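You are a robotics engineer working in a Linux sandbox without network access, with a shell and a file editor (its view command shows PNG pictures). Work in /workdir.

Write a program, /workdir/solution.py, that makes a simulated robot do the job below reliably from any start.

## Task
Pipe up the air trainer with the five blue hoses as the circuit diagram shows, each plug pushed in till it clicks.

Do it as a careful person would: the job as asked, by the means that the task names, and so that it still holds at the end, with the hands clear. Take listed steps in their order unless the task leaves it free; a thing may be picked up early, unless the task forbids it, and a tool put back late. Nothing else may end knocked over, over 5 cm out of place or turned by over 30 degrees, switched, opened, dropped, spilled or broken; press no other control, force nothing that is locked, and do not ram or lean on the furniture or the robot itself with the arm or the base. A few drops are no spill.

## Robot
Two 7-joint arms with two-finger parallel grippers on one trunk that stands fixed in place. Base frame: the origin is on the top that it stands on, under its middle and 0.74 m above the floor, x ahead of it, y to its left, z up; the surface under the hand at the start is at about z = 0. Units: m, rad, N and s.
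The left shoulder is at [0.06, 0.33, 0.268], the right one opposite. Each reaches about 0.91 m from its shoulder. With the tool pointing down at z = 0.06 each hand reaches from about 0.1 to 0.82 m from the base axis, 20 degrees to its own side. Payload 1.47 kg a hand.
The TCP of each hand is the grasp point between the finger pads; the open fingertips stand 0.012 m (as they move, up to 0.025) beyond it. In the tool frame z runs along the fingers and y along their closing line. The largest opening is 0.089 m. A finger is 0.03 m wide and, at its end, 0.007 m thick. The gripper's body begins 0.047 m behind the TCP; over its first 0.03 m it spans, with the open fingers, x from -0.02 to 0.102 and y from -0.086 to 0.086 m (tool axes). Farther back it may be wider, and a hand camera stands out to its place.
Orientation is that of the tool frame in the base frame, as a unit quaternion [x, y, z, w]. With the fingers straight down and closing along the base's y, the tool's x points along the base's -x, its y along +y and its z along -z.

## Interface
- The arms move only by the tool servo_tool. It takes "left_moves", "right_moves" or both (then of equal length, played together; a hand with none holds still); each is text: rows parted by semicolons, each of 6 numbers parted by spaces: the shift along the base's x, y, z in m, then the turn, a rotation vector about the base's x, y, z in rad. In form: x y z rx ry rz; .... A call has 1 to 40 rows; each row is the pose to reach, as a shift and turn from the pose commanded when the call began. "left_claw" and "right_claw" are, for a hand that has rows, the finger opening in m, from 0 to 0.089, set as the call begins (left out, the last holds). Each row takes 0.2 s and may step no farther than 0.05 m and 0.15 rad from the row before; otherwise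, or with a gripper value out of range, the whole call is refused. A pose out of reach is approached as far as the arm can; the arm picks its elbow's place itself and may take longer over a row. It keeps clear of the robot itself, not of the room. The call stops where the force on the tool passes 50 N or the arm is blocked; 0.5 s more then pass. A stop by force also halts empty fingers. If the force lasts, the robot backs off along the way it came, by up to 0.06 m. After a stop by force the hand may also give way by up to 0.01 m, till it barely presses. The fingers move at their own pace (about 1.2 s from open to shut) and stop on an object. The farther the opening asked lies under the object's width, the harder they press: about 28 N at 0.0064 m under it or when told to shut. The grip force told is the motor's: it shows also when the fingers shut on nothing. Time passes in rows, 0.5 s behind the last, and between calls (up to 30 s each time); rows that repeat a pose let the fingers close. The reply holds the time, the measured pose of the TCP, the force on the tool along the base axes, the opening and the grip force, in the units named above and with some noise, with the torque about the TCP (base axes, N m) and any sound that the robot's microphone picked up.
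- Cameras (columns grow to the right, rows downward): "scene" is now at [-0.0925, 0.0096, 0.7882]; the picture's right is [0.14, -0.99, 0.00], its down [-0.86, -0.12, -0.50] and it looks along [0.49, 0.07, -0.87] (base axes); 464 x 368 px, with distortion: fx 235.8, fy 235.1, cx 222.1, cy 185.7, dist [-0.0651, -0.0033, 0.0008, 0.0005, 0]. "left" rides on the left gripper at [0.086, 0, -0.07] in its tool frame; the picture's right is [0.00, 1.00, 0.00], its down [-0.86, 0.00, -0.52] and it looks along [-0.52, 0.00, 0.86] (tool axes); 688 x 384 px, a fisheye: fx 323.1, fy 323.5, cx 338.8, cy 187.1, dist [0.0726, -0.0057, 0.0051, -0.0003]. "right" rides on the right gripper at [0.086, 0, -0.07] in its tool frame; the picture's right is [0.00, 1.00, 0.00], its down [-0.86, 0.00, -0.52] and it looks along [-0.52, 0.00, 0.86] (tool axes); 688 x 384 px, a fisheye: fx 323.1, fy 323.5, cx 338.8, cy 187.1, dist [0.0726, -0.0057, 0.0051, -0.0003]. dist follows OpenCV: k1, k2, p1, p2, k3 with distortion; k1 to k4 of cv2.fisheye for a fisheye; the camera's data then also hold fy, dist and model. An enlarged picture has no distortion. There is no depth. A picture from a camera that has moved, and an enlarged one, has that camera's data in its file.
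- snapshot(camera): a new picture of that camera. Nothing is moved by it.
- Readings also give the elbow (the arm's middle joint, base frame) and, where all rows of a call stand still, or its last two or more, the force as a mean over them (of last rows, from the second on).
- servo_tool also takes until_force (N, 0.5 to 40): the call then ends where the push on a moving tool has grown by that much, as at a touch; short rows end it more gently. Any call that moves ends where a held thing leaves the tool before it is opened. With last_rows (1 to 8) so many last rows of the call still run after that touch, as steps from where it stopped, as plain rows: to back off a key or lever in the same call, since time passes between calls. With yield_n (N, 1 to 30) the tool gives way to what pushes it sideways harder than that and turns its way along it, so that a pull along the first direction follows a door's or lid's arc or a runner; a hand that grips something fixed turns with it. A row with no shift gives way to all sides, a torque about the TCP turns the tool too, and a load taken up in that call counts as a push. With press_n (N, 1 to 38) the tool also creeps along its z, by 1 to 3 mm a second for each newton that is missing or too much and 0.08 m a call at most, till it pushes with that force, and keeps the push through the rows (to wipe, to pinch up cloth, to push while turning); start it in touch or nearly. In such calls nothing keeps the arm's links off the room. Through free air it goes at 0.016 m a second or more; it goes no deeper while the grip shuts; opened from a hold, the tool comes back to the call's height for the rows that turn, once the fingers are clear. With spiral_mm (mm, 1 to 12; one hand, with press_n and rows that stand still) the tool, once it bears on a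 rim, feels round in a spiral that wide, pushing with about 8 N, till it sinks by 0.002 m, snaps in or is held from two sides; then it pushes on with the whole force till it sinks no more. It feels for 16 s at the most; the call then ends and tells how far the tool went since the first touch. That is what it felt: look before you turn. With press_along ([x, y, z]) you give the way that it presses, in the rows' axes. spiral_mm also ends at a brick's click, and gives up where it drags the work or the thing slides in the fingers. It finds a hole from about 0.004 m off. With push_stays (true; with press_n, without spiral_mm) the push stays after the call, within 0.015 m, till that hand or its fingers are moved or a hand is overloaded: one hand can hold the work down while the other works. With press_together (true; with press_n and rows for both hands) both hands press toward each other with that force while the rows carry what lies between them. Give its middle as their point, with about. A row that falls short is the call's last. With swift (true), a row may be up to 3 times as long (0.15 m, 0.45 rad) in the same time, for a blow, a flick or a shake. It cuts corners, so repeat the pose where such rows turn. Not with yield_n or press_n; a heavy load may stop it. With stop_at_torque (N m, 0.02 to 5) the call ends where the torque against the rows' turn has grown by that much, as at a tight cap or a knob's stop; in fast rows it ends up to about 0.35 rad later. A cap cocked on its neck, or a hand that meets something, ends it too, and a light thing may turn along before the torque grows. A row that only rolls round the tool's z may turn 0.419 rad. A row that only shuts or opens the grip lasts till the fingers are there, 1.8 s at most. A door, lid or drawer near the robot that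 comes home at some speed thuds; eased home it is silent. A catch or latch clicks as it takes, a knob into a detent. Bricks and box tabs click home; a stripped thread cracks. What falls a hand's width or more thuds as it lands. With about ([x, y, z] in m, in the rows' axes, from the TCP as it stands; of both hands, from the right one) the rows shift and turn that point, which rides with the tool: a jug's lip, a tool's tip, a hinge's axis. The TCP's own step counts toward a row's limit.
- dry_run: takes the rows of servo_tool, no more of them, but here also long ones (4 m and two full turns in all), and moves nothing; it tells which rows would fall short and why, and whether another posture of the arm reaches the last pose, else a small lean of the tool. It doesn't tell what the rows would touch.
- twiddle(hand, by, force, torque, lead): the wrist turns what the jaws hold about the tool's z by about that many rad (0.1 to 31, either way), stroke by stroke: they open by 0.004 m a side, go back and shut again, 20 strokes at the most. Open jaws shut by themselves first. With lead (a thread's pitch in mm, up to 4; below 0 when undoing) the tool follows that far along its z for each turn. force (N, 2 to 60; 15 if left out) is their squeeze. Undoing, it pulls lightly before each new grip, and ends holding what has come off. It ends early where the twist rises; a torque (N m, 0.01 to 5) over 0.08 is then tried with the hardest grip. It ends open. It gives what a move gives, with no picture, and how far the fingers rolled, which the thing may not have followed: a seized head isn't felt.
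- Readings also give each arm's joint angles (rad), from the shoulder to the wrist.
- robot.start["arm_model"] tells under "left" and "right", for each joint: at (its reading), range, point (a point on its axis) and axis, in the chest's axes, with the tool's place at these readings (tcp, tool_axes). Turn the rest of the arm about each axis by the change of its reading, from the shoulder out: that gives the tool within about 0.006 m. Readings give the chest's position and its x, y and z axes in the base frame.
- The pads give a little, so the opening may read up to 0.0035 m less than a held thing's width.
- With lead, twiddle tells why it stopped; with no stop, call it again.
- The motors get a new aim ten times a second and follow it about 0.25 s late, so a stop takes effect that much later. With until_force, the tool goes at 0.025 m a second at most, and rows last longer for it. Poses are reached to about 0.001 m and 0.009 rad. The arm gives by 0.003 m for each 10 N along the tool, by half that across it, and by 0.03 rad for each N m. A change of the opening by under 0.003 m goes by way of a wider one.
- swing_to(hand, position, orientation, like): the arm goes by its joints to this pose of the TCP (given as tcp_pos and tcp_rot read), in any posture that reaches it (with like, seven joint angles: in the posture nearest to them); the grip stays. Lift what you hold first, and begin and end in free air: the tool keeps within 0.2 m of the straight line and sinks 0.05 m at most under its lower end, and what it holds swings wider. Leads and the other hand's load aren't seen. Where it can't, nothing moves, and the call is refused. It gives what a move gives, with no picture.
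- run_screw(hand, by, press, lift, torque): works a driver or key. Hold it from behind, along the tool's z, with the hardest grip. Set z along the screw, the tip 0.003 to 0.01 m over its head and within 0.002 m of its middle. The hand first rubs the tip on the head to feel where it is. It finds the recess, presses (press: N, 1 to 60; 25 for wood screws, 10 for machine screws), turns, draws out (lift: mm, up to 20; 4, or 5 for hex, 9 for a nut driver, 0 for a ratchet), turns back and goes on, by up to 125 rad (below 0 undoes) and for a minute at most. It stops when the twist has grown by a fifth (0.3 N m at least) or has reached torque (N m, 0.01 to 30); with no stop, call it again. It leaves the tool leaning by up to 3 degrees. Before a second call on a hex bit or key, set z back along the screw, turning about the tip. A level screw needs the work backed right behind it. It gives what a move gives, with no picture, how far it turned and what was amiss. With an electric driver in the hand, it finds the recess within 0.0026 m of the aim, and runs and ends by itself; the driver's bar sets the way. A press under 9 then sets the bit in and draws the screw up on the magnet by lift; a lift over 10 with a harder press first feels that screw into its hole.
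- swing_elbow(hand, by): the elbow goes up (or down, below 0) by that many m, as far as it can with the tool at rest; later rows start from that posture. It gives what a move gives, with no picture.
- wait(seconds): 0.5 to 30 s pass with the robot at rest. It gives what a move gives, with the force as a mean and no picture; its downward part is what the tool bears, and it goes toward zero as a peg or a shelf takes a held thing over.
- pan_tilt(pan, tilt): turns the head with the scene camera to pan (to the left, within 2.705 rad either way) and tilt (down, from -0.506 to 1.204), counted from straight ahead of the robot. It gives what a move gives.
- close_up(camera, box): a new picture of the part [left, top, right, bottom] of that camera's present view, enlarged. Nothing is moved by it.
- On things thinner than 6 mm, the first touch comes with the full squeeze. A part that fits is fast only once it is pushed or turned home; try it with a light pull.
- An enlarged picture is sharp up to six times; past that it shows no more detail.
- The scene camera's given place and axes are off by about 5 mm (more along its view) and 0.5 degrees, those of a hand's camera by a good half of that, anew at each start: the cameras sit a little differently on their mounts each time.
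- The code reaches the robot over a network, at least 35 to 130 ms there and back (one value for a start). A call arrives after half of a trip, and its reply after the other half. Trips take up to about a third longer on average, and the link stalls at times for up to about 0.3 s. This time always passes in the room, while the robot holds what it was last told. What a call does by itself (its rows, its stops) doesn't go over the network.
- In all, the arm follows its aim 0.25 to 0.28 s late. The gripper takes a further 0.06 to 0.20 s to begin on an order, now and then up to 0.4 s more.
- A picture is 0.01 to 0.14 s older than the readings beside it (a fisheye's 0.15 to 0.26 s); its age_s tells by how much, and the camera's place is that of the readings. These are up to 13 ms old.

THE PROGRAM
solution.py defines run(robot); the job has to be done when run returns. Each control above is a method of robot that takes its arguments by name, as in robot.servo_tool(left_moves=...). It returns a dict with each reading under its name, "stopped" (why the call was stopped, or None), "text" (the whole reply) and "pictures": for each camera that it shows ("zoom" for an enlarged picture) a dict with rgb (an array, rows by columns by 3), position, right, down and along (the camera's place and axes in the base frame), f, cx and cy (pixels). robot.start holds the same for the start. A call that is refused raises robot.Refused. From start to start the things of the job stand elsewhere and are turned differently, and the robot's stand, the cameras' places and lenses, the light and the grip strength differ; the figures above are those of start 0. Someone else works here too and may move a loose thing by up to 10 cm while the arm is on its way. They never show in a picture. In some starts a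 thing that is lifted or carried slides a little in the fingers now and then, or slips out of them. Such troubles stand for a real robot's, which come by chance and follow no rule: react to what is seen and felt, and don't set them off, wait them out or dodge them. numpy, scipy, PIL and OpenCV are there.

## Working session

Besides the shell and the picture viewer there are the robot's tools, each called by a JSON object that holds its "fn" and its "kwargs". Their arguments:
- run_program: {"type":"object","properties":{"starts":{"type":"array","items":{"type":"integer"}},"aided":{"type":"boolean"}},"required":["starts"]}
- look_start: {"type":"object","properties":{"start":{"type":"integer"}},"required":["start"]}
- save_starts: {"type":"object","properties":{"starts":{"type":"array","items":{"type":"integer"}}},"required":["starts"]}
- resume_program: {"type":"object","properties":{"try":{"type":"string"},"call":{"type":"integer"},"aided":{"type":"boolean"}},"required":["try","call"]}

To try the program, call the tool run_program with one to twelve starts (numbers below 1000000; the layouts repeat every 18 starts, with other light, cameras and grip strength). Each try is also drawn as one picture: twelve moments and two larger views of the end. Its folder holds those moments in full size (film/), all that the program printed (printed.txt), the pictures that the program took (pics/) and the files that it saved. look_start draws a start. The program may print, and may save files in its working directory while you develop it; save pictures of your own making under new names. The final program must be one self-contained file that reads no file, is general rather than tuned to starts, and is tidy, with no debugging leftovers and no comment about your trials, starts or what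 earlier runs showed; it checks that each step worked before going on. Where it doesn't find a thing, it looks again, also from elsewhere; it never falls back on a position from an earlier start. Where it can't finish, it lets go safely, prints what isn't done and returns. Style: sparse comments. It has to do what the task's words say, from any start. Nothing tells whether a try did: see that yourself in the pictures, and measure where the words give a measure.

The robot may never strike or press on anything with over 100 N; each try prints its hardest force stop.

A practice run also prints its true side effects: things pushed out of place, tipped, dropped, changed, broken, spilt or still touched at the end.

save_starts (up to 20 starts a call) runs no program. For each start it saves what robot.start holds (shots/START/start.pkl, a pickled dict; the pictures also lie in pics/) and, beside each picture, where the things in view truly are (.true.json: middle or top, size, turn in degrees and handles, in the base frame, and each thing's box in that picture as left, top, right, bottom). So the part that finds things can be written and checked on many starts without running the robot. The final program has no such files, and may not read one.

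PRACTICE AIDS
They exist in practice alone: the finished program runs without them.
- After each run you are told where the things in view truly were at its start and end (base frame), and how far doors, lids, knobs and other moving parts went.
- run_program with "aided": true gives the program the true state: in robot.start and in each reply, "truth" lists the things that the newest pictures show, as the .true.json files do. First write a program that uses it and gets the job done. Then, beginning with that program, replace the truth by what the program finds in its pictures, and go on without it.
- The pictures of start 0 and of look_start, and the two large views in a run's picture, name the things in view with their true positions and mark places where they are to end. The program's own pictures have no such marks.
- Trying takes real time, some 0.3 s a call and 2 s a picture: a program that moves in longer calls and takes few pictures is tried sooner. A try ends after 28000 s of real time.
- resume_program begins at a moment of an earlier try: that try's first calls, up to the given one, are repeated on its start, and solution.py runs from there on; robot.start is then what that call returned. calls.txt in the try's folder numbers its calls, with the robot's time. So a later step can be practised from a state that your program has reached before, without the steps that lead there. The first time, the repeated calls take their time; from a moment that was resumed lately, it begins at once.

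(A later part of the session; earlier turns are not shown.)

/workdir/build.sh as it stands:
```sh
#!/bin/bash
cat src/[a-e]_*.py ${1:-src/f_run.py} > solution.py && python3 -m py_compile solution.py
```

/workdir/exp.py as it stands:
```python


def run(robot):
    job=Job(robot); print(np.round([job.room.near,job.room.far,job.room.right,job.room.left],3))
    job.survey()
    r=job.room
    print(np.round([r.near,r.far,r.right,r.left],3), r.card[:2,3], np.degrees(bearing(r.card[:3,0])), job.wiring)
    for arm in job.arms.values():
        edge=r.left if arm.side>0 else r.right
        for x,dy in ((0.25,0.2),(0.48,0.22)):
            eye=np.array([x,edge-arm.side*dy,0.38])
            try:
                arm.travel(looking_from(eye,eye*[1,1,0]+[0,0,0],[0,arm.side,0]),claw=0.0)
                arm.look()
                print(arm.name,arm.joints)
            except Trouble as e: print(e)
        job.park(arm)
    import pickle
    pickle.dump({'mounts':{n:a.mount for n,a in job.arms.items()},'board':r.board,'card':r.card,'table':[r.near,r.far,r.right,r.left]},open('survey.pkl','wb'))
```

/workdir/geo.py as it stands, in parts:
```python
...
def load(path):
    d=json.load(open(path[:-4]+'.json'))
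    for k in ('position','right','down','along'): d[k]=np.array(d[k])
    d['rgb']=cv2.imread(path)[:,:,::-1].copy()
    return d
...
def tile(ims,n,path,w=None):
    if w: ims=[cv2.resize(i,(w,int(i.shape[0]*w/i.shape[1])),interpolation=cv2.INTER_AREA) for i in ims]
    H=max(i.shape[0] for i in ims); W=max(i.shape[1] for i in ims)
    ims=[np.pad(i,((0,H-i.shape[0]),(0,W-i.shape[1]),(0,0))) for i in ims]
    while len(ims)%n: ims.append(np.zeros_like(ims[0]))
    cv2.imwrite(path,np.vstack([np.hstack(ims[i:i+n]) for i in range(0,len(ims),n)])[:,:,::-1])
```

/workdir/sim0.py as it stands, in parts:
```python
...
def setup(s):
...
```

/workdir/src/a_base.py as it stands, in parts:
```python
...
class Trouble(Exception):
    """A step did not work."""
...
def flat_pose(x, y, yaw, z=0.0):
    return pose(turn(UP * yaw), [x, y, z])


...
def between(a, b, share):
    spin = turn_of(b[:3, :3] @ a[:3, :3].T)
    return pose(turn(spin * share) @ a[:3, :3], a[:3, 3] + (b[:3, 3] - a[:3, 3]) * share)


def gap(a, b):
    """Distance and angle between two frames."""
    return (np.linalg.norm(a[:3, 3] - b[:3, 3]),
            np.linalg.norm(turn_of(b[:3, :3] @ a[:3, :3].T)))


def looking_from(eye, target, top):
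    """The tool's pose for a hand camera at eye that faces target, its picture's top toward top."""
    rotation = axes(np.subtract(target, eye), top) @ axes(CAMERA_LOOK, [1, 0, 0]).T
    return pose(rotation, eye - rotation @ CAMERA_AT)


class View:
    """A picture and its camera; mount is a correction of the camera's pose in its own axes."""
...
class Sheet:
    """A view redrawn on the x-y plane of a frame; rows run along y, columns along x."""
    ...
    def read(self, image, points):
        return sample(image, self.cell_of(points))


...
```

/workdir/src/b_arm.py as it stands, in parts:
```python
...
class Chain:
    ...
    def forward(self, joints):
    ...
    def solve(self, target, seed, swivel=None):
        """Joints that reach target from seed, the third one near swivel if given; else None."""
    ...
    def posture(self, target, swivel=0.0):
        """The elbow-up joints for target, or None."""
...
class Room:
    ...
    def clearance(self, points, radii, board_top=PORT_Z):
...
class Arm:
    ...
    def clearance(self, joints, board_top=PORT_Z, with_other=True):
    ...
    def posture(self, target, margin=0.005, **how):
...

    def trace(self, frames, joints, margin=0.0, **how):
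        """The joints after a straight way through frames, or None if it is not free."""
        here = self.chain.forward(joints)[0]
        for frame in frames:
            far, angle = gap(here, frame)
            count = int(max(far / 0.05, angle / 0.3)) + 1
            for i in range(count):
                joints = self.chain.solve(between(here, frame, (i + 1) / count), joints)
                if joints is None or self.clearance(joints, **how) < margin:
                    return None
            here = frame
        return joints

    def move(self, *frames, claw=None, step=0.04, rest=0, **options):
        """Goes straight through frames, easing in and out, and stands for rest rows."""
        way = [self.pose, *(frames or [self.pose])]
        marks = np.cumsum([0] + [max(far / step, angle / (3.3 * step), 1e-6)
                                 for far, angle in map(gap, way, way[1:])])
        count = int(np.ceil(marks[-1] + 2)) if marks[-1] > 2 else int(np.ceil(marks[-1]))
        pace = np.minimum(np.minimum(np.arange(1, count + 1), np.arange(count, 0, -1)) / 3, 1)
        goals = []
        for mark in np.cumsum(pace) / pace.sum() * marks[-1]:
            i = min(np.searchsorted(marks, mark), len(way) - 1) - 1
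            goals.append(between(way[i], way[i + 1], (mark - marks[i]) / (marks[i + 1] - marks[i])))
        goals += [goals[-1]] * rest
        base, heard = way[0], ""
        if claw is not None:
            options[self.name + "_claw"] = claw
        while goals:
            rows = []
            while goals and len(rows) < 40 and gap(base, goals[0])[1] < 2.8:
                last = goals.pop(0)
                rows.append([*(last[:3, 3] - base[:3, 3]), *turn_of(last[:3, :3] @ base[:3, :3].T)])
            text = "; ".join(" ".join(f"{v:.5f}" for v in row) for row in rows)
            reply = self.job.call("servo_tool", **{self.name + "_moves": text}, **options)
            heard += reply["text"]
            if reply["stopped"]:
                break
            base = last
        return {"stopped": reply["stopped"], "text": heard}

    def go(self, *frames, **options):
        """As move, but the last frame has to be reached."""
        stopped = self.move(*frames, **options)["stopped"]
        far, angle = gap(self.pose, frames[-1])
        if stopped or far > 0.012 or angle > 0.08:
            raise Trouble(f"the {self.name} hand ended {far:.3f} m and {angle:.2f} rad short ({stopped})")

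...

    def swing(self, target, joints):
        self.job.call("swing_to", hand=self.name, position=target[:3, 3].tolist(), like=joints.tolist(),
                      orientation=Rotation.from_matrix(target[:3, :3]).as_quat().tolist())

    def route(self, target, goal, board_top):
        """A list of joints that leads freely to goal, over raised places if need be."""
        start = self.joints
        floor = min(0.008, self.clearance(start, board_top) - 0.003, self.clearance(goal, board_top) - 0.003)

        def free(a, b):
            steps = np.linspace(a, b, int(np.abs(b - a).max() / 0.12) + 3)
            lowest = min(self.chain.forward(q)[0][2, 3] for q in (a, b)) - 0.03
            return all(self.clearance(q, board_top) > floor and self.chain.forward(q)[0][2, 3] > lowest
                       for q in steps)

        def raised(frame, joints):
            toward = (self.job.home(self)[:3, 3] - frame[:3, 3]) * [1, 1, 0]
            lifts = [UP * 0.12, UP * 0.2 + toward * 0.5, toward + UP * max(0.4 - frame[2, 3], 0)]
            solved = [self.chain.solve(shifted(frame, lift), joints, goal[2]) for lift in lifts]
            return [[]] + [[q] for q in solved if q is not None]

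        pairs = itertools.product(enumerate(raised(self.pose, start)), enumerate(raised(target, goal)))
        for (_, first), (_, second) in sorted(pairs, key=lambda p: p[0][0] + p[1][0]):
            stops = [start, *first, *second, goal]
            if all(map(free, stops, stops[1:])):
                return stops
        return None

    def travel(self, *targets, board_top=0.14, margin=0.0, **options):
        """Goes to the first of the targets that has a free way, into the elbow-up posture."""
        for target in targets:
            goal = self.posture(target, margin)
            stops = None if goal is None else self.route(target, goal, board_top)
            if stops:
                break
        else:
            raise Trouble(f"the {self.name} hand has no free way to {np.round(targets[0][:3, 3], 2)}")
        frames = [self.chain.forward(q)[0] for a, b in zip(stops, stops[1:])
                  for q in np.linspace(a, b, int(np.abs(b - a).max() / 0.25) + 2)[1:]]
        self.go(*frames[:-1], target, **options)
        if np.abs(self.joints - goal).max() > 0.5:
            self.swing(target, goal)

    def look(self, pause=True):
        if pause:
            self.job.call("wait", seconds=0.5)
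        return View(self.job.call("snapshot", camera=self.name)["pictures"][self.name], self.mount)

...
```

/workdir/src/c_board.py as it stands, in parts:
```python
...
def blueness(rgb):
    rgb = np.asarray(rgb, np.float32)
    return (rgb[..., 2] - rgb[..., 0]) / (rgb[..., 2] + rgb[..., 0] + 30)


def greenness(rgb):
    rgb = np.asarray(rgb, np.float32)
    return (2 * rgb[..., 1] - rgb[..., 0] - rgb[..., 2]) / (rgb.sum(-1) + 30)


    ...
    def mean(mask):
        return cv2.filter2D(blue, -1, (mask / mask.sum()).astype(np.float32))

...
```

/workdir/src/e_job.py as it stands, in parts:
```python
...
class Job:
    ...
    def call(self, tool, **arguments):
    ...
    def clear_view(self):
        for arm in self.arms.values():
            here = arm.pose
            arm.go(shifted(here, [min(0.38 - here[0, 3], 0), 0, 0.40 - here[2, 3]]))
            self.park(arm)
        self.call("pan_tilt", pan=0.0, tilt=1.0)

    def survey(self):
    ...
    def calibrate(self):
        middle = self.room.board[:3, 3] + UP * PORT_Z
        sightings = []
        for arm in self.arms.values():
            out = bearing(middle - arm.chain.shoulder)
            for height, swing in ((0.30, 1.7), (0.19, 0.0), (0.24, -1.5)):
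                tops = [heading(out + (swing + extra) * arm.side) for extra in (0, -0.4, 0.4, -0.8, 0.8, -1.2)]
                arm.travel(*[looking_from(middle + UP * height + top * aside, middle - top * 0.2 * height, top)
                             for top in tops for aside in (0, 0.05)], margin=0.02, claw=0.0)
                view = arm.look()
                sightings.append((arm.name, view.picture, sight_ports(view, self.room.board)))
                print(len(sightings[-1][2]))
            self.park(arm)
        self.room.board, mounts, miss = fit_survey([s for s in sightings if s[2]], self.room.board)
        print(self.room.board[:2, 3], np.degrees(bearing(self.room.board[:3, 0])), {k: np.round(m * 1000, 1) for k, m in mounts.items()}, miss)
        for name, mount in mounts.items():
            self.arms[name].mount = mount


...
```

```bash
cd /workdir && cat > t1.py <<'E'
exec(open('sim0.py').read())
np.set_printoptions(precision=2,suppress=True,linewidth=200)
job,th=setup(0)
log=pickle.load(open('runs/010_start0/log.pkl','rb'))
for name,q0,p0,q1,p1,dt,st in log:
    c=job.arms[name].chain
    q=q0.copy()
    for i in range(20):
        q=c.solve(between(p0,p1,(i+1)/20),q)
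        if q is None: break
    print(name[0],q1,'pred j3',None if q is None else round(q[2],2),'from',round(q0[2],2),round(dt,1),(st or '')[:50], c.forward(q1)[1][3])
E
python3 t1.py
```

```text
l [ 0.01 -0.73 -0.1   2.15 -0.07  1.71 -1.26] pred j3 -0.1 from -0.22 1.7  [-0.1   0.34  0.52]
l [-0.09 -0.71  0.01  2.15  0.01  1.7  -0.87] pred j3 0.01 from -0.1 1.8  [-0.09  0.32  0.52]
l [-0.21 -0.69  0.13  2.13  0.09  1.7  -0.49] pred j3 0.12 from 0.01 1.7  [-0.08  0.29  0.53]
l [-0.31 -0.69  0.25  2.11  0.15  1.7  -0.09] pred j3 0.25 from 0.13 1.7  [-0.08  0.27  0.53]
l [-0.41 -0.7   0.31  2.11  0.2   1.71  0.24] pred j3 0.31 from 0.25 1.6  [-0.07  0.25  0.52]
l [-0.55 -0.74  0.37  2.11  0.25  1.73  0.57] pred j3 0.37 from 0.31 1.9  [-0.07  0.23  0.52]
l [-0.66 -0.76  0.43  2.1   0.29  1.75  0.9 ] pred j3 0.43 from 0.37 1.6  [-0.06  0.21  0.51]
l [-0.79 -0.81  0.49  2.09  0.35  1.78  1.21] pred j3 0.48 from 0.43 1.7  [-0.05  0.18  0.5 ]
l [-0.79 -0.81  0.49  2.09  0.35  1.78  1.21] pred j3 0.49 from 0.49 2  [-0.05  0.18  0.5 ]
l [-0.29 -0.68  0.24  2.1   0.15  1.7  -0.09] pred j3 0.25 from 0.49 3.5  [-0.07  0.28  0.53]
l [ 0.15 -0.66 -0.03  2.12 -0.01  1.68 -1.44] pred j3 -0.02 from 0.24 3.5  [-0.08  0.35  0.53]
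l [ 0.19 -0.59  0.18  2.12  0.1   1.61 -1.23] pred j3 0.17 from -0.03 1.6  [-0.06  0.34  0.54]
l [ 0.24 -0.45  0.35  2.05  0.15  1.52 -1.03] pred j3 0.36 from 0.18 1.7  [-0.02  0.33  0.55]
l [ 0.28 -0.2   0.54  1.87  0.1   1.45 -0.77] pred j3 0.55 from 0.35 1.7  [0.04 0.31 0.56]
l [ 0.29 -0.35  0.42  2.05  0.33  1.27 -0.94] pred j3 0.42 from 0.54 1.0  [0.   0.32 0.56]
l [ 0.31 -0.47  0.33  2.23  0.58  1.13 -1.14] pred j3 0.3 from 0.42 1.1  [-0.03  0.34  0.55]
l [ 0.38 -0.54  0.22  2.37  0.82  1.02 -1.33] pred j3 0.22 from 0.33 1.0  [-0.04  0.36  0.55]
l [ 0.27 -0.43  0.38  2.12  0.35  1.3  -1.02] pred j3 0.38 from 0.22 1.9  [-0.02  0.33  0.55]
l [ 0.23 -0.24  0.56  1.89 -0.04  1.62 -0.8 ] pred j3 0.57 from 0.38 1.8  [0.03 0.31 0.56]
l [ 0.28  0.03  0.72  1.72 -0.41  1.99 -0.62] pred j3 0.72 from 0.56 1.9  [0.1  0.28 0.56]
l [ 0.21 -0.06  0.63  1.74 -0.19  1.89 -0.22] pred j3 0.63 from 0.72 2.1  [0.08 0.29 0.56]
l [ 0.13 -0.24  0.54  1.88  0.02  1.71  0.14] pred j3 0.54 from 0.63 2.0  [0.03 0.31 0.56]
l [ 0.04 -0.49  0.5   2.09  0.23  1.49  0.47] pred j3 0.48 from 0.54 2.1  [-0.04  0.31  0.55]
l [ 0.04 -0.61  0.39  2.39  0.23  1.34  0.31] pred j3 0.39 from 0.5 1.6  [-0.07  0.32  0.54]
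l [ 0.01 -0.67  0.29  2.63  0.2   1.16  0.17] pred j3 0.29 from 0.39 1.7  [-0.08  0.32  0.53]
l [-0.07 -0.62  0.18  2.82  0.13  0.94  0.  ] pred j3 0.18 from 0.29 1.6  [-0.07  0.31  0.54]
l [-0.22 -0.64  0.34  2.81  0.25  0.96  0.58] pred j3 0.32 from 0.18 2.3  [-0.07  0.28  0.53]
l [-0.35 -0.68  0.47  2.81  0.35  0.98  1.15] pred j3 0.47 from 0.34 2.3  [-0.07  0.26  0.53]
l [-0.48 -0.73  0.6   2.8   0.45  1.02  1.75] pred j3 0.6 from 0.47 2.2  [-0.07  0.23  0.52]
l [-0.5  -0.83  0.47  2.58  0.35  1.35  1.76] pred j3 0.48 from 0.6 1.7  [-0.09  0.22  0.5 ]
l [-0.54 -0.78  0.4   2.27  0.28  1.61  1.76] pred j3 0.4 from 0.47 1.6  [-0.08  0.22  0.51]
l [-0.56 -0.67  0.36  1.92  0.23  1.85  1.78] pred j3 0.36 from 0.4 1.7  [-0.05  0.24  0.53]
l [ 0.01 -0.59  0.06  1.92  0.03  1.81  0.07] pred j3 0.06 from 0.36 4.3  [-0.06  0.33  0.54]
r [-0.4  -0.72  0.09  2.15  0.06  1.71 -1.5 ] pred j3 0.1 from -0.03 1.6  [-0.08 -0.27  0.52]
r [-0.52 -0.72  0.23  2.13  0.15  1.72 -1.11] pred j3 0.22 from 0.09 1.7  [-0.07 -0.24  0.52]
r [-0.63 -0.75  0.35  2.12  0.24  1.74 -0.72] pred j3 0.35 from 0.22 1.6  [-0.06 -0.22  0.52]
r [-0.74 -0.8   0.47  2.1   0.33  1.77 -0.34] pred j3 0.47 from 0.35 1.7  [-0.05 -0.19  0.51]
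r [-0.86 -0.84  0.52  2.09  0.39  1.8  -0.02] pred j3 0.52 from 0.47 1.6  [-0.04 -0.17  0.5 ]
r [-0.99 -0.9   0.56  2.08  0.44  1.84  0.29] pred j3 0.56 from 0.52 1.7  [-0.03 -0.15  0.49]
r [-1.11 -0.96  0.59  2.07  0.5   1.89  0.6 ] pred j3 0.59 from 0.56 1.6  [-0.01 -0.12  0.47]
r [-1.24 -1.02  0.61  2.06  0.56  1.95  0.9 ] pred j3 0.61 from 0.59 1.7  [ 0.01 -0.1   0.46]
r [-1.24 -1.02  0.61  2.06  0.56  1.95  0.9 ] pred j3 0.61 from 0.61 2  [ 0.01 -0.11  0.46]
r [-0.74 -0.79  0.46  2.1   0.33  1.77 -0.34] pred j3 0.46 from 0.61 3.5  [-0.05 -0.19  0.51]
r [-0.25 -0.68  0.22  2.12  0.13  1.69 -1.63] pred j3 0.22 from 0.46 3.4  [-0.08 -0.28  0.53]
r [-0.21 -0.67  0.43  2.11  0.25  1.65 -1.42] pred j3 0.42 from 0.22 1.7  [-0.08 -0.28  0.53]
r [-0.21 -0.56  0.66  2.02  0.33  1.57 -1.2 ] pred j3 0.66 from 0.43 1.7  [-0.05 -0.27  0.54]
r [-0.28 -0.36  0.96  1.87  0.3   1.49 -0.95] pred j3 0.96 from 0.66 1.6  [-0.   -0.27  0.55]
r [-0.17 -0.48  0.76  2.04  0.53  1.36 -1.11] pred j3 0.77 from 0.96 1.1  [-0.03 -0.28  0.55]
r [-0.08 -0.55  0.6   2.2   0.76  1.25 -1.27] pred j3 0.61 from 0.76 1.0  [-0.05 -0.29  0.54]
r [-0.02 -0.61  0.5   2.35  1.    1.19 -1.46] pred j3 0.49 from 0.6 1.1  [-0.07 -0.3   0.53]
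r [-0.14 -0.54  0.66  2.11  0.54  1.39 -1.19] pred j3 0.67 from 0.5 1.8  [-0.05 -0.28  0.54]
r [-0.3  -0.39  0.95  1.87  0.13  1.64 -0.97] pred j3 0.94 from 0.66 1.9  [-0.01 -0.26  0.55]
r [-0.76 -0.21  1.61  1.73 -0.27  1.92 -0.8 ] pred j3 1.66 from 0.95 1.9  [ 0.05 -0.25  0.55]
r [-0.66 -0.29  1.34  1.74 -0.03  1.87 -0.42] pred j3 1.34 from 1.61 2.0  [ 0.03 -0.25  0.55]
r [-0.58 -0.53  1.02  1.87  0.28  1.76 -0.15] pred j3 1.01 from 1.34 2.1  [-0.02 -0.22  0.54]
r [-0.56 -0.77  0.83  2.06  0.55  1.65  0.15] pred j3 0.83 from 1.02 2.1  [-0.07 -0.2   0.5 ]
r [-0.52 -0.85  0.75  2.36  0.55  1.5  -0.02] pred j3 0.76 from 0.83 1.7  [-0.09 -0.2   0.49]
r [-0.53 -0.87  0.72  2.6   0.55  1.31 -0.17] pred j3 0.72 from 0.75 1.6  [-0.09 -0.2   0.49]
r [-0.6  -0.79  0.7   2.79  0.55  1.07 -0.34] pred j3 0.7 from 0.72 1.7  [-0.07 -0.2   0.5 ]
r [-0.72 -0.87  0.81  2.78  0.66  1.14  0.23] pred j3 0.82 from 0.7 2.2  [-0.07 -0.17  0.48]
r [-0.85 -0.98  0.92  2.76  0.78  1.23  0.8 ] pred j3 0.91 from 0.82 2.3  [-0.06 -0.13  0.46]
r [-0.95 -1.09  0.98  2.75  0.86  1.33  1.38] pred j3 0.98 from 0.92 2.2  [-0.05 -0.1   0.43]
r [-0.99 -1.11  0.75  2.54  0.66  1.58  1.4 ] pred j3 0.75 from 0.98 1.7  [-0.04 -0.11  0.43]
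r [-1.04 -1.01  0.62  2.25  0.53  1.78  1.43] pred j3 0.62 from 0.75 1.7  [-0.03 -0.12  0.46]
r [-1.1  -0.84  0.56  1.88  0.45  1.98  1.48] pred j3 0.56 from 0.62 1.6  [-0.   -0.15  0.5 ]
r [-0.45 -0.64  0.3   1.92  0.19  1.84 -0.14] pred j3 0.31 from 0.56 4.3  [-0.06 -0.26  0.53]
```

```bash
cd /workdir && python3 - <<'E'
s=open('src/b_arm.py').read()
a=s.index("    def swing(self"); b=s.index("    def route(self")
s=s[:a]+'''    def swing(self, target, joints):
        """Goes to target by the joints; False if the robot finds no way."""
        try:
            reply = self.job.call("swing_to", hand=self.name, position=target[:3, 3].tolist(), like=joints.tolist(),
                                  orientation=Rotation.from_matrix(target[:3, :3]).as_quat().tolist())
        except Trouble:
            return False
        if reply["stopped"]:
            raise Trouble(f"the {self.name} arm was stopped ({reply['stopped']})")
        return True

    def glide(self, *frames, **options):
        """As go, for long ways: the elbow is set upright again wherever it has drifted aside."""
        way = subdivide([self.pose, *frames])
        while way:
            joints, leg = self.joints, []
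            first = joints[2]
            while way and joints is not None and abs(joints[2] - first) < 0.4:
                leg.append(way.pop(0))
                joints = self.chain.solve(leg[-1], joints)
            self.go(*leg, **options)
            upright = self.posture(leg[-1], 0.0)
            if upright is not None and np.abs(upright - self.joints).max() > 0.3:
                self.swing(leg[-1], upright)

'''+s[b:]
a=s.index("        frames = [self.chain.forward(q)[0] for a, b"); b=s.index("    def look(self")
s=s[:a]+'''        for joints in stops[1:]:
            frame = target if joints is goal else self.chain.forward(joints)[0]
            if not self.swing(frame, joints):
                self.glide(*[self.chain.forward(q)[0] for q in np.linspace(self.joints, joints, 8)[1:-1]], frame)
        return target

'''+s[b:]
s=s.replace("def travel(self, *targets, board_top=0.14, margin=0.0, **options):","def travel(self, *targets, board_top=0.14, margin=0.0):")
a=s.index("    def trace(self"); b=s.index("    def move(self")
s=s[:a]+'''    def trace(self, frames, joints, margin=0.0, **how):
        """The joints after a straight way through frames, or None if it is not free."""
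        for frame in subdivide([self.chain.forward(joints)[0], *frames]):
            joints = self.chain.solve(frame, joints)
            if joints is None or self.clearance(joints, **how) < margin:
                return None
        return joints

'''+s[b:]
open('src/b_arm.py','w').write(s)
s=open('src/a_base.py').read()
s=s.replace('''def looking_from(''','''def subdivide(way):
    """The frames after the first, with more of them in between."""
    fine = []
    for a, b in zip(way, way[1:]):
        far, angle = gap(a, b)
        count = int(max(far / 0.05, angle / 0.25)) + 1
        fine += [between(a, b, (i + 1) / count) for i in range(count)]
    return fine


def looking_from(''')
open('src/a_base.py','w').write(s)
s=open('src/e_job.py').read()
s=s.replace(", margin=0.02, claw=0.0)",", margin=0.02)")
s=s.replace("0.40 - here[2, 3]]))","0.40 - here[2, 3]]), claw=0.0)")
open('src/e_job.py','w').write(s)
s=open('exp.py').read()
s=s.replace(",claw=0.0)",")")
open('exp.py','w').write(s)
E
./build.sh exp.py
```

```text
(no output)
```

{"fn": "run_program", "kwargs": {"starts": [7,17,1,2]}}

```text
start 7: the program ran to its end; ended at 86 s after 44 calls; force stops 0; side effects: none; picture: runs/011_start7/film.png
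truly, at the start (base frame, m): air hose middle [0.221, 0.47, 0.003]; hose plug middle [0.128, 0.518, 0.006], turned 55.0 degrees; hose plug middle [0.15, 0.547, 0.006], turned 52.0 degrees; air hose middle [0.273, 0.466, 0.005]; hose plug middle [0.18, 0.424, 0.006], turned -75.0 degrees; hose plug middle [0.167, 0.455, 0.006], turned 90.0 degrees; air hose middle [0.184, -0.449, 0.003]; hose plug middle [0.08, -0.459, 0.006], turned 86.0 degrees; hose plug middle [0.083, -0.423, 0.006], turned -94.0 degrees; air hose middle [0.185, -0.579, 0.003]; hose plug middle [0.081, -0.584, 0.006], turned 83.0 degrees; hose plug middle [0.085, -0.548, 0.006], turned -97.0 degrees; air hose middle [0.461, -0.398, 0.003]; hose plug middle [0.453, -0.295, 0.006], turned -5.0 degrees; hose plug middle [0.489, -0.298, 0.006], turned 174.0 degrees; circuit diagram middle [0.503, -0.039, 0.133], turned -88.0 degrees
truly, at the end (base frame, m): air hose middle [0.221, 0.47, 0.003]; hose plug middle [0.128, 0.518, 0.006], turned 55.0 degrees; hose plug middle [0.15, 0.547, 0.006], turned 52.0 degrees; air hose middle [0.273, 0.466, 0.005]; hose plug middle [0.18, 0.424, 0.006], turned -75.0 degrees; hose plug middle [0.167, 0.455, 0.006], turned 90.0 degrees; air hose middle [0.184, -0.449, 0.003]; hose plug middle [0.08, -0.459, 0.006], turned 86.0 degrees; hose plug middle [0.083, -0.423, 0.006], turned -94.0 degrees; air hose middle [0.185, -0.579, 0.003]; hose plug middle [0.081, -0.584, 0.006], turned 83.0 degrees; hose plug middle [0.085, -0.548, 0.006], turned -97.0 degrees; air hose middle [0.461, -0.398, 0.003]; hose plug middle [0.453, -0.295, 0.006], turned -5.0 degrees; hose plug middle [0.489, -0.298, 0.006], turned 174.0 degrees
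truly, parts that move: red air button slides from 0 (shut) to 3 (open) mm: -0 at the start, -0 to -0 on the way, -0 at the end
[-0.162  0.642 -0.616  0.58 ]
10
7
9
9
6
9
[0.20722756 0.00772535] -9.77888186151693 {'left': array([ 1.4,  0.8,  2.5, -4. ,  8.9, -7. ]), 'right': array([ 0.6, -3.3, -1.2, -4.2, -4.5,  4. ])} 0.20563140737345975
[-0.134  0.642 -0.616  0.58 ] [ 0.41589229 -0.04417619] 2.4814298951551463 [('cylinder B', 'main valve B'), ('cylinder A', 'main valve A'), ('main valve X', 'button valve A'), ('supply P1', 'main valve P'), ('supply P2', 'button valve P')]
left [ 0.515 -0.922  0.031  2.658 -0.44   1.688  2.112]
left [ 0.321 -0.103 -0.026  2.072 -0.529  1.379  2.023]
right [ 0.398 -1.     0.005  2.7   -0.49   1.662  1.981]
right [ 2.090e-01 -1.340e-01  2.000e-03  2.110e+00 -5.500e-01  1.333e+00
  1.962e+00]

start 17: the program ran to its end; ended at 77 s after 44 calls; force stops 0; side effects: none; picture: runs/011_start17/film.png
truly, at the start (base frame, m): air hose middle [0.335, 0.557, 0.003]; hose plug middle [0.241, 0.513, 0.006], turned -76.0 degrees; hose plug middle [0.231, 0.547, 0.006], turned -75.0 degrees; air hose middle [0.253, 0.492, 0.003]; hose plug middle [0.168, 0.49, 0.006], turned 113.0 degrees; hose plug middle [0.154, 0.523, 0.006], turned -66.0 degrees; air hose middle [0.228, -0.409, 0.003]; hose plug middle [0.131, -0.447, 0.006], turned 101.0 degrees; hose plug middle [0.124, -0.411, 0.006], turned -79.0 degrees; air hose middle [0.369, -0.532, 0.003]; hose plug middle [0.277, -0.58, 0.006], turned 107.0 degrees; hose plug middle [0.266, -0.545, 0.006], turned -73.0 degrees; air hose middle [0.475, -0.406, 0.003]; hose plug middle [0.456, -0.304, 0.006], turned 1.0 degrees; hose plug middle [0.492, -0.303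, 0.006], turned -180.0 degrees; circuit diagram middle [0.504, 0.006, 0.133], turned -88.0 degrees
truly, at the end (base frame, m): air hose middle [0.335, 0.557, 0.003]; hose plug middle [0.241, 0.513, 0.006], turned -76.0 degrees; hose plug middle [0.231, 0.547, 0.006], turned -75.0 degrees; air hose middle [0.253, 0.492, 0.003]; hose plug middle [0.168, 0.49, 0.006], turned 113.0 degrees; hose plug middle [0.154, 0.523, 0.006], turned -66.0 degrees; air hose middle [0.228, -0.409, 0.003]; hose plug middle [0.131, -0.447, 0.006], turned 101.0 degrees; hose plug middle [0.124, -0.411, 0.006], turned -79.0 degrees; air hose middle [0.369, -0.532, 0.003]; hose plug middle [0.277, -0.58, 0.006], turned 107.0 degrees; hose plug middle [0.266, -0.545, 0.006], turned -73.0 degrees; air hose middle [0.475, -0.406, 0.003]; hose plug middle [0.456, -0.304, 0.006], turned 1.0 degrees; hose plug middle [0.492, -0.303, 0.006], turned -180.0 degrees
truly, parts that move: red air button slides from 0 (shut) to 3 (open) mm: -0 at the start, -0 to -0 on the way, -0 at the end
[-0.17   0.63  -0.604  0.584]
10
7
10
10
7
8
[ 0.19454261 -0.04351763] 4.395879606511957 {'left': array([-0.2, -0.9, -0.6,  0.3, -2.8,  3.1]), 'right': array([ 0.7, -0.4,  0.6, -1. ,  3.5,  1.4])} 0.12857751914669535
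[-0.166  0.63  -0.604  0.584] [0.40799086 0.00399176] 2.0144080492355116 [('cylinder B', 'main valve B'), ('cylinder A', 'main valve A'), ('main valve X', 'button valve A'), ('supply P1', 'main valve P'), ('supply P2', 'button valve P')]
left [ 0.501 -0.93   0.031  2.662 -0.443  1.684  2.098]
left [ 0.312 -0.108 -0.026  2.075 -0.532  1.374  2.018]
right [ 0.452 -0.972  0.005  2.684 -0.478  1.677  2.035]
right [ 0.243 -0.127 -0.005  2.098 -0.538  1.347  1.976]

start 1: the program ran to its end; ended at 80 s after 44 calls; force stops 0; side effects: none; picture: runs/011_start1/film.png
truly, at the start (base frame, m): air hose middle [0.349, 0.512, 0.003]; hose plug middle [0.245, 0.52, 0.006], turned 75.0 degrees; hose plug middle [0.254, 0.555, 0.006], turned -105.0 degrees; air hose middle [0.425, 0.447, 0.003]; hose plug middle [0.324, 0.424, 0.006], turned 93.0 degrees; hose plug middle [0.322, 0.461, 0.006], turned -88.0 degrees; air hose middle [0.239, -0.537, 0.007]; hose plug middle [0.135, -0.531, 0.006], turned 72.0 degrees; hose plug middle [0.146, -0.497, 0.006], turned -107.0 degrees; air hose middle [0.303, -0.553, 0.003]; hose plug middle [0.206, -0.514, 0.006], turned 57.0 degrees; hose plug middle [0.225, -0.483, 0.006], turned -123.0 degrees; air hose middle [0.496, -0.352, 0.003]; hose plug middle [0.466, -0.252, 0.006], turned 7.0 degrees; hose plug middle [0.502, -0.248, 0.006], turned -173.0 degrees; circuit diagram middle [0.553, 0.002, 0.133], turned -92.0 degrees
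truly, at the end (base frame, m): air hose middle [0.349, 0.512, 0.003]; hose plug middle [0.245, 0.52, 0.006], turned 75.0 degrees; hose plug middle [0.254, 0.555, 0.006], turned -105.0 degrees; air hose middle [0.425, 0.447, 0.003]; hose plug middle [0.324, 0.424, 0.006], turned 93.0 degrees; hose plug middle [0.322, 0.461, 0.006], turned -88.0 degrees; air hose middle [0.239, -0.537, 0.007]; hose plug middle [0.135, -0.531, 0.006], turned 72.0 degrees; hose plug middle [0.146, -0.497, 0.006], turned -107.0 degrees; air hose middle [0.303, -0.553, 0.003]; hose plug middle [0.206, -0.514, 0.006], turned 57.0 degrees; hose plug middle [0.225, -0.483, 0.006], turned -123.0 degrees; air hose middle [0.496, -0.352, 0.003]; hose plug middle [0.466, -0.252, 0.006], turned 7.0 degrees; hose plug middle [0.502, -0.248, 0.006], turned -173.0 degrees
truly, parts that move: red air button slides from 0 (shut) to 3 (open) mm: -0 at the start, -0 to -0 on the way, -0 at the end
[-0.106  0.69  -0.604  0.58 ]
10
8
8
10
5
9
[0.22291623 0.01053652] -18.547462590298483 {'left': array([ 0.8, -2.2, -1.8, -1.5, -0.2,  3.9]), 'right': array([ 0.8, -0.4, -1. , -7.2, -2.8, -4.1])} 0.16480702412033565
[-0.106  0.694 -0.604  0.584] [0.46783418 0.00878189] -2.5870260315399443 [('cylinder B', 'main valve B'), ('cylinder A', 'main valve A'), ('main valve X', 'button valve A'), ('supply P1', 'main valve P'), ('supply P2', 'button valve P')]
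left [ 0.503 -0.937  0.028  2.663 -0.445  1.686  2.094]
left [ 0.325 -0.11  -0.04   2.077 -0.532  1.374  2.018]
right [ 0.454 -0.976  0.003  2.684 -0.478  1.677  2.033]
right [ 0.241 -0.131 -0.003  2.103 -0.539  1.342  1.979]

start 2: the program ran to its end; ended at 83 s after 44 calls; force stops 0; side effects: none; picture: runs/011_start2/film.png
truly, at the start (base frame, m): air hose middle [0.34, 0.493, 0.003]; hose plug middle [0.234, 0.503, 0.006], turned 62.0 degrees; hose plug middle [0.251, 0.535, 0.006], turned -118.0 degrees; air hose middle [0.495, 0.386, 0.003]; hose plug middle [0.399, 0.425, 0.006], turned 58.0 degrees; hose plug middle [0.418, 0.456, 0.006], turned -129.0 degrees; air hose middle [0.272, -0.366, 0.003]; hose plug middle [0.193, -0.434, 0.006], turned 121.0 degrees; hose plug middle [0.174, -0.403, 0.006], turned -59.0 degrees; air hose middle [0.302, -0.548, 0.003]; hose plug middle [0.198, -0.55, 0.006], turned 81.0 degrees; hose plug middle [0.204, -0.514, 0.006], turned -99.0 degrees; air hose middle [0.455, -0.384, 0.003]; hose plug middle [0.498, -0.289, 0.006], turned -35.0 degrees; hose plug middle [0.528, -0.31, 0.006], turned 145.0 degrees; air trainer middle [0.316, 0.005, 0.029], turned -78.0 degrees
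truly, at the end (base frame, m): air hose middle [0.34, 0.493, 0.003]; hose plug middle [0.234, 0.503, 0.006], turned 62.0 degrees; hose plug middle [0.251, 0.535, 0.006], turned -118.0 degrees; air hose middle [0.495, 0.386, 0.003]; hose plug middle [0.399, 0.425, 0.006], turned 58.0 degrees; hose plug middle [0.418, 0.456, 0.006], turned -129.0 degrees; air hose middle [0.272, -0.366, 0.003]; hose plug middle [0.193, -0.434, 0.006], turned 121.0 degrees; hose plug middle [0.174, -0.403, 0.006], turned -59.0 degrees; air hose middle [0.302, -0.548, 0.003]; hose plug middle [0.198, -0.55, 0.006], turned 81.0 degrees; hose plug middle [0.204, -0.514, 0.006], turned -99.0 degrees; air hose middle [0.455, -0.384, 0.003]; hose plug middle [0.498, -0.289, 0.006], turned -35.0 degrees; hose plug middle [0.528, -0.31, 0.006], turned 145.0 degrees
truly, parts that move: red air button slides from 0 (shut) to 3 (open) mm: -0 at the start, -0 to -0 on the way, -0 at the end
[-0.062  0.738 -0.612  0.584]
10
7
10
8
8
7
[0.31563575 0.00524149] 12.348198649659603 {'left': array([ 1.1,  1. ,  4.3,  2. ,  1.8, -2.3]), 'right': array([ 0.8,  0.6, -4.3, -6.5, -5.1,  0.8])} 0.10405139257380824
[-0.062  0.738 -0.612  0.584] [ 0.52414029 -0.02590197] -0.29545561320186686 [('cylinder B', 'main valve B'), ('cylinder A', 'main valve A'), ('main valve X', 'button valve A'), ('supply P1', 'main valve P'), ('supply P2', 'button valve P')]
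left [ 0.503 -0.93   0.031  2.663 -0.443  1.684  2.094]
left [ 0.314 -0.11  -0.03   2.079 -0.534  1.372  2.018]
right [ 0.407 -0.997  0.016  2.7   -0.483  1.662  1.993]
right [ 0.223 -0.133 -0.003  2.107 -0.546  1.335  1.969]
```

```bash
cd /workdir && cat > t2.py <<'E'
from geo import *
import glob
ims=[]
for s in (7,17):
    d=f'runs/011_start{s}/pics'
    fs=sorted(glob.glob(d+'/*left.png')+glob.glob(d+'/*right.png'))[-4:]
    ims+=[load(f)['rgb'] for f in fs]
tile(ims,2,'tmp/a.png')
E
python3 t2.py
```

```text
(no output)
```

View /workdir/tmp/a.png

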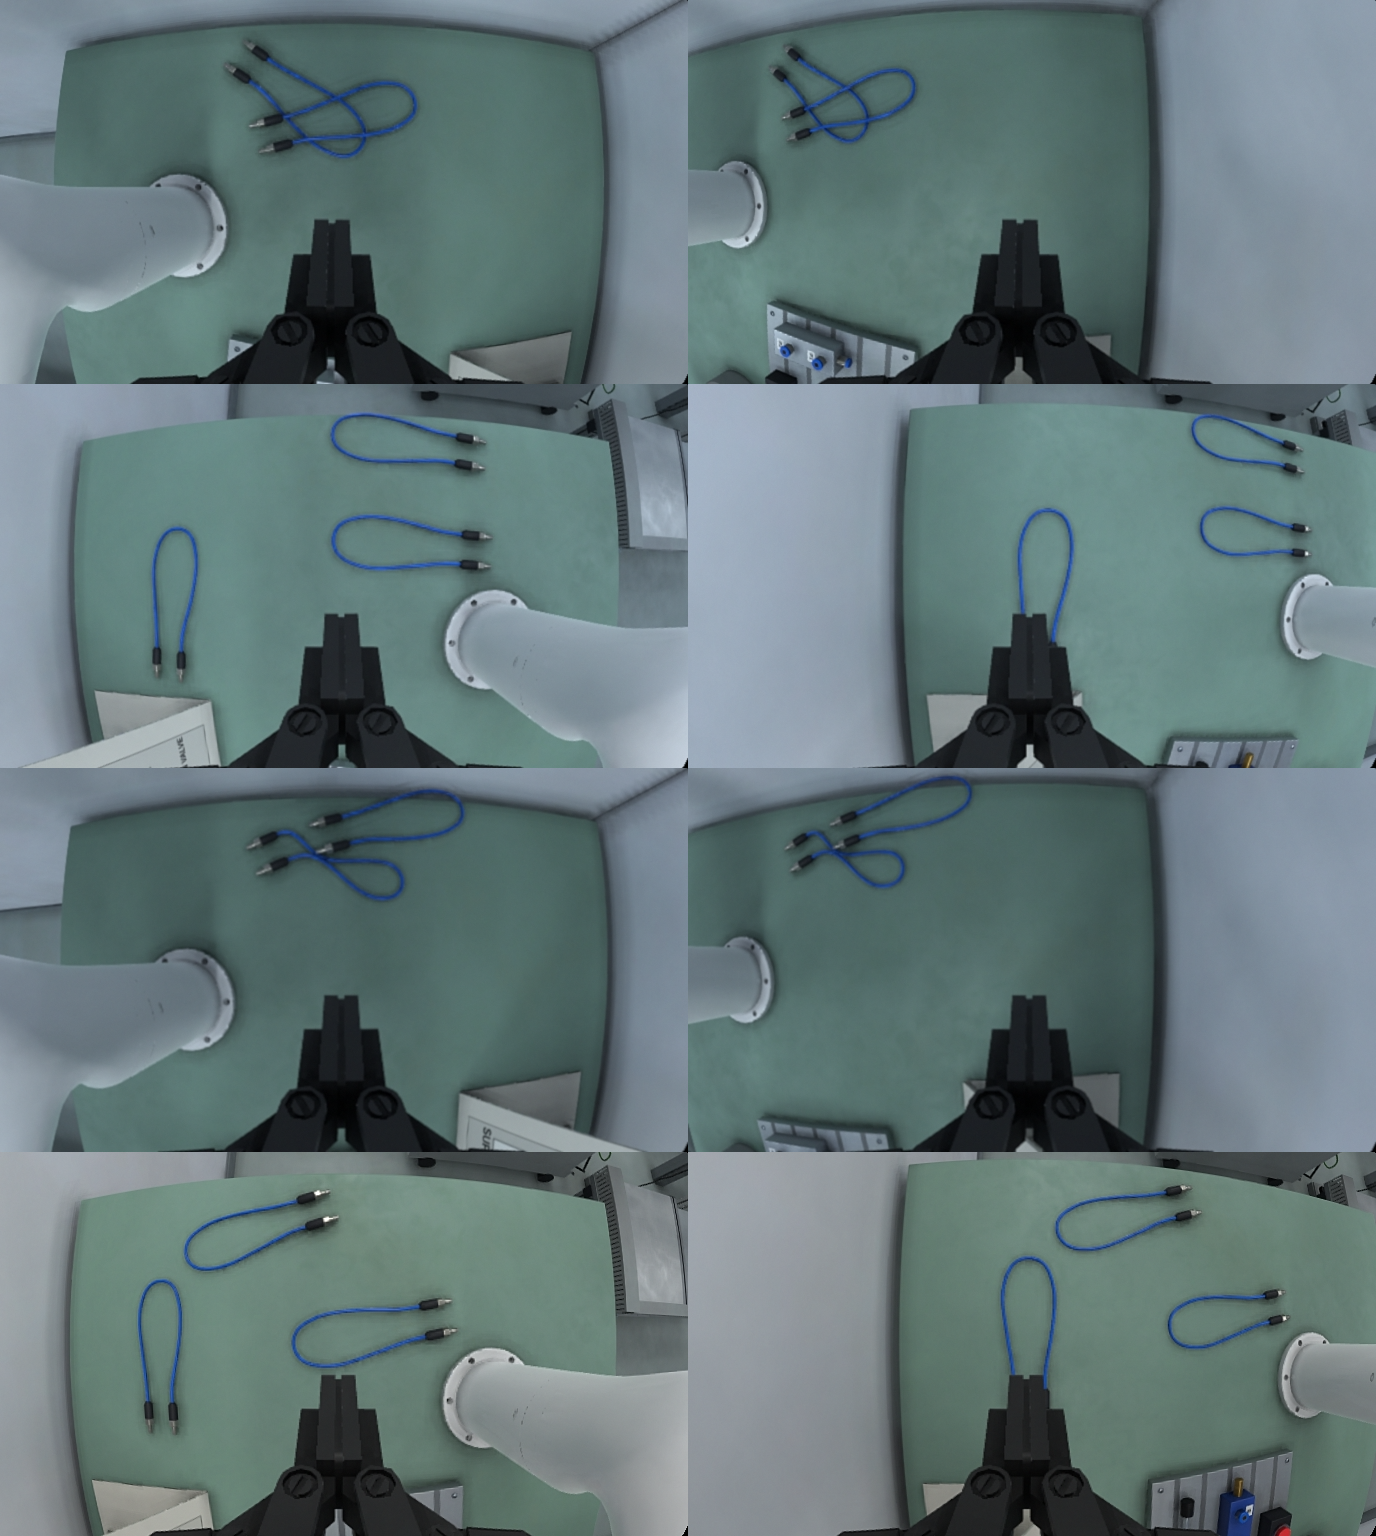

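```bash
cd /workdir && cat > t2.py <<'E'
exec(open('sim0.py').read())
from geo import load,tile
ims=[]
for s,k,c in ((7,-4,(0.17,0.48)),(17,-4,(0.2,0.52)),(1,-2,(0.18,-0.51)),(17,-2,(0.2,-0.5))):
    d=f'runs/011_start{s}'
    sv=pickle.load(open(d+'/survey.pkl','rb'))
    fs=sorted(glob.glob(d+'/pics/*left.png')+glob.glob(d+'/pics/*right.png'))
    f=fs[k]; v=View(load(f),sv['mounts']['left' if 'left' in f else 'right'])
    sh=Sheet(v,flat_pose(*c,0,0.005),(0.09,0.09),0.0005)
    g=greenness(sh.rgb); b=blueness(sh.rgb); l=sh.rgb.mean(-1)
    print(np.median(sh.rgb.reshape(-1,3),0),np.median(g),np.median(b),b.max(),np.percentile(l,1)/np.median(l))
    G=lambda x:np.repeat(np.clip(x*255,0,255).astype(np.uint8)[...,None],3,-1)
    ims+=[sh.rgb.astype(np.uint8),G(l/np.median(l)/2),G(g/np.median(g)/2+0.25),G((b-np.median(b))*2)]
tile(ims,4,'tmp/a.png')
E
python3 t2.py
```

```text
[ 76. 102. 101.] 0.09003215 0.110091746 0.62580645 0.33812952
[70. 92. 93.] 0.0862069 0.11111111 0.6115108 0.31620553
[109. 136. 133.] 0.07943925 0.08411215 0.6753247 0.28723404
[109. 134. 122.] 0.09290954 0.05 0.55440414 0.29945055
```

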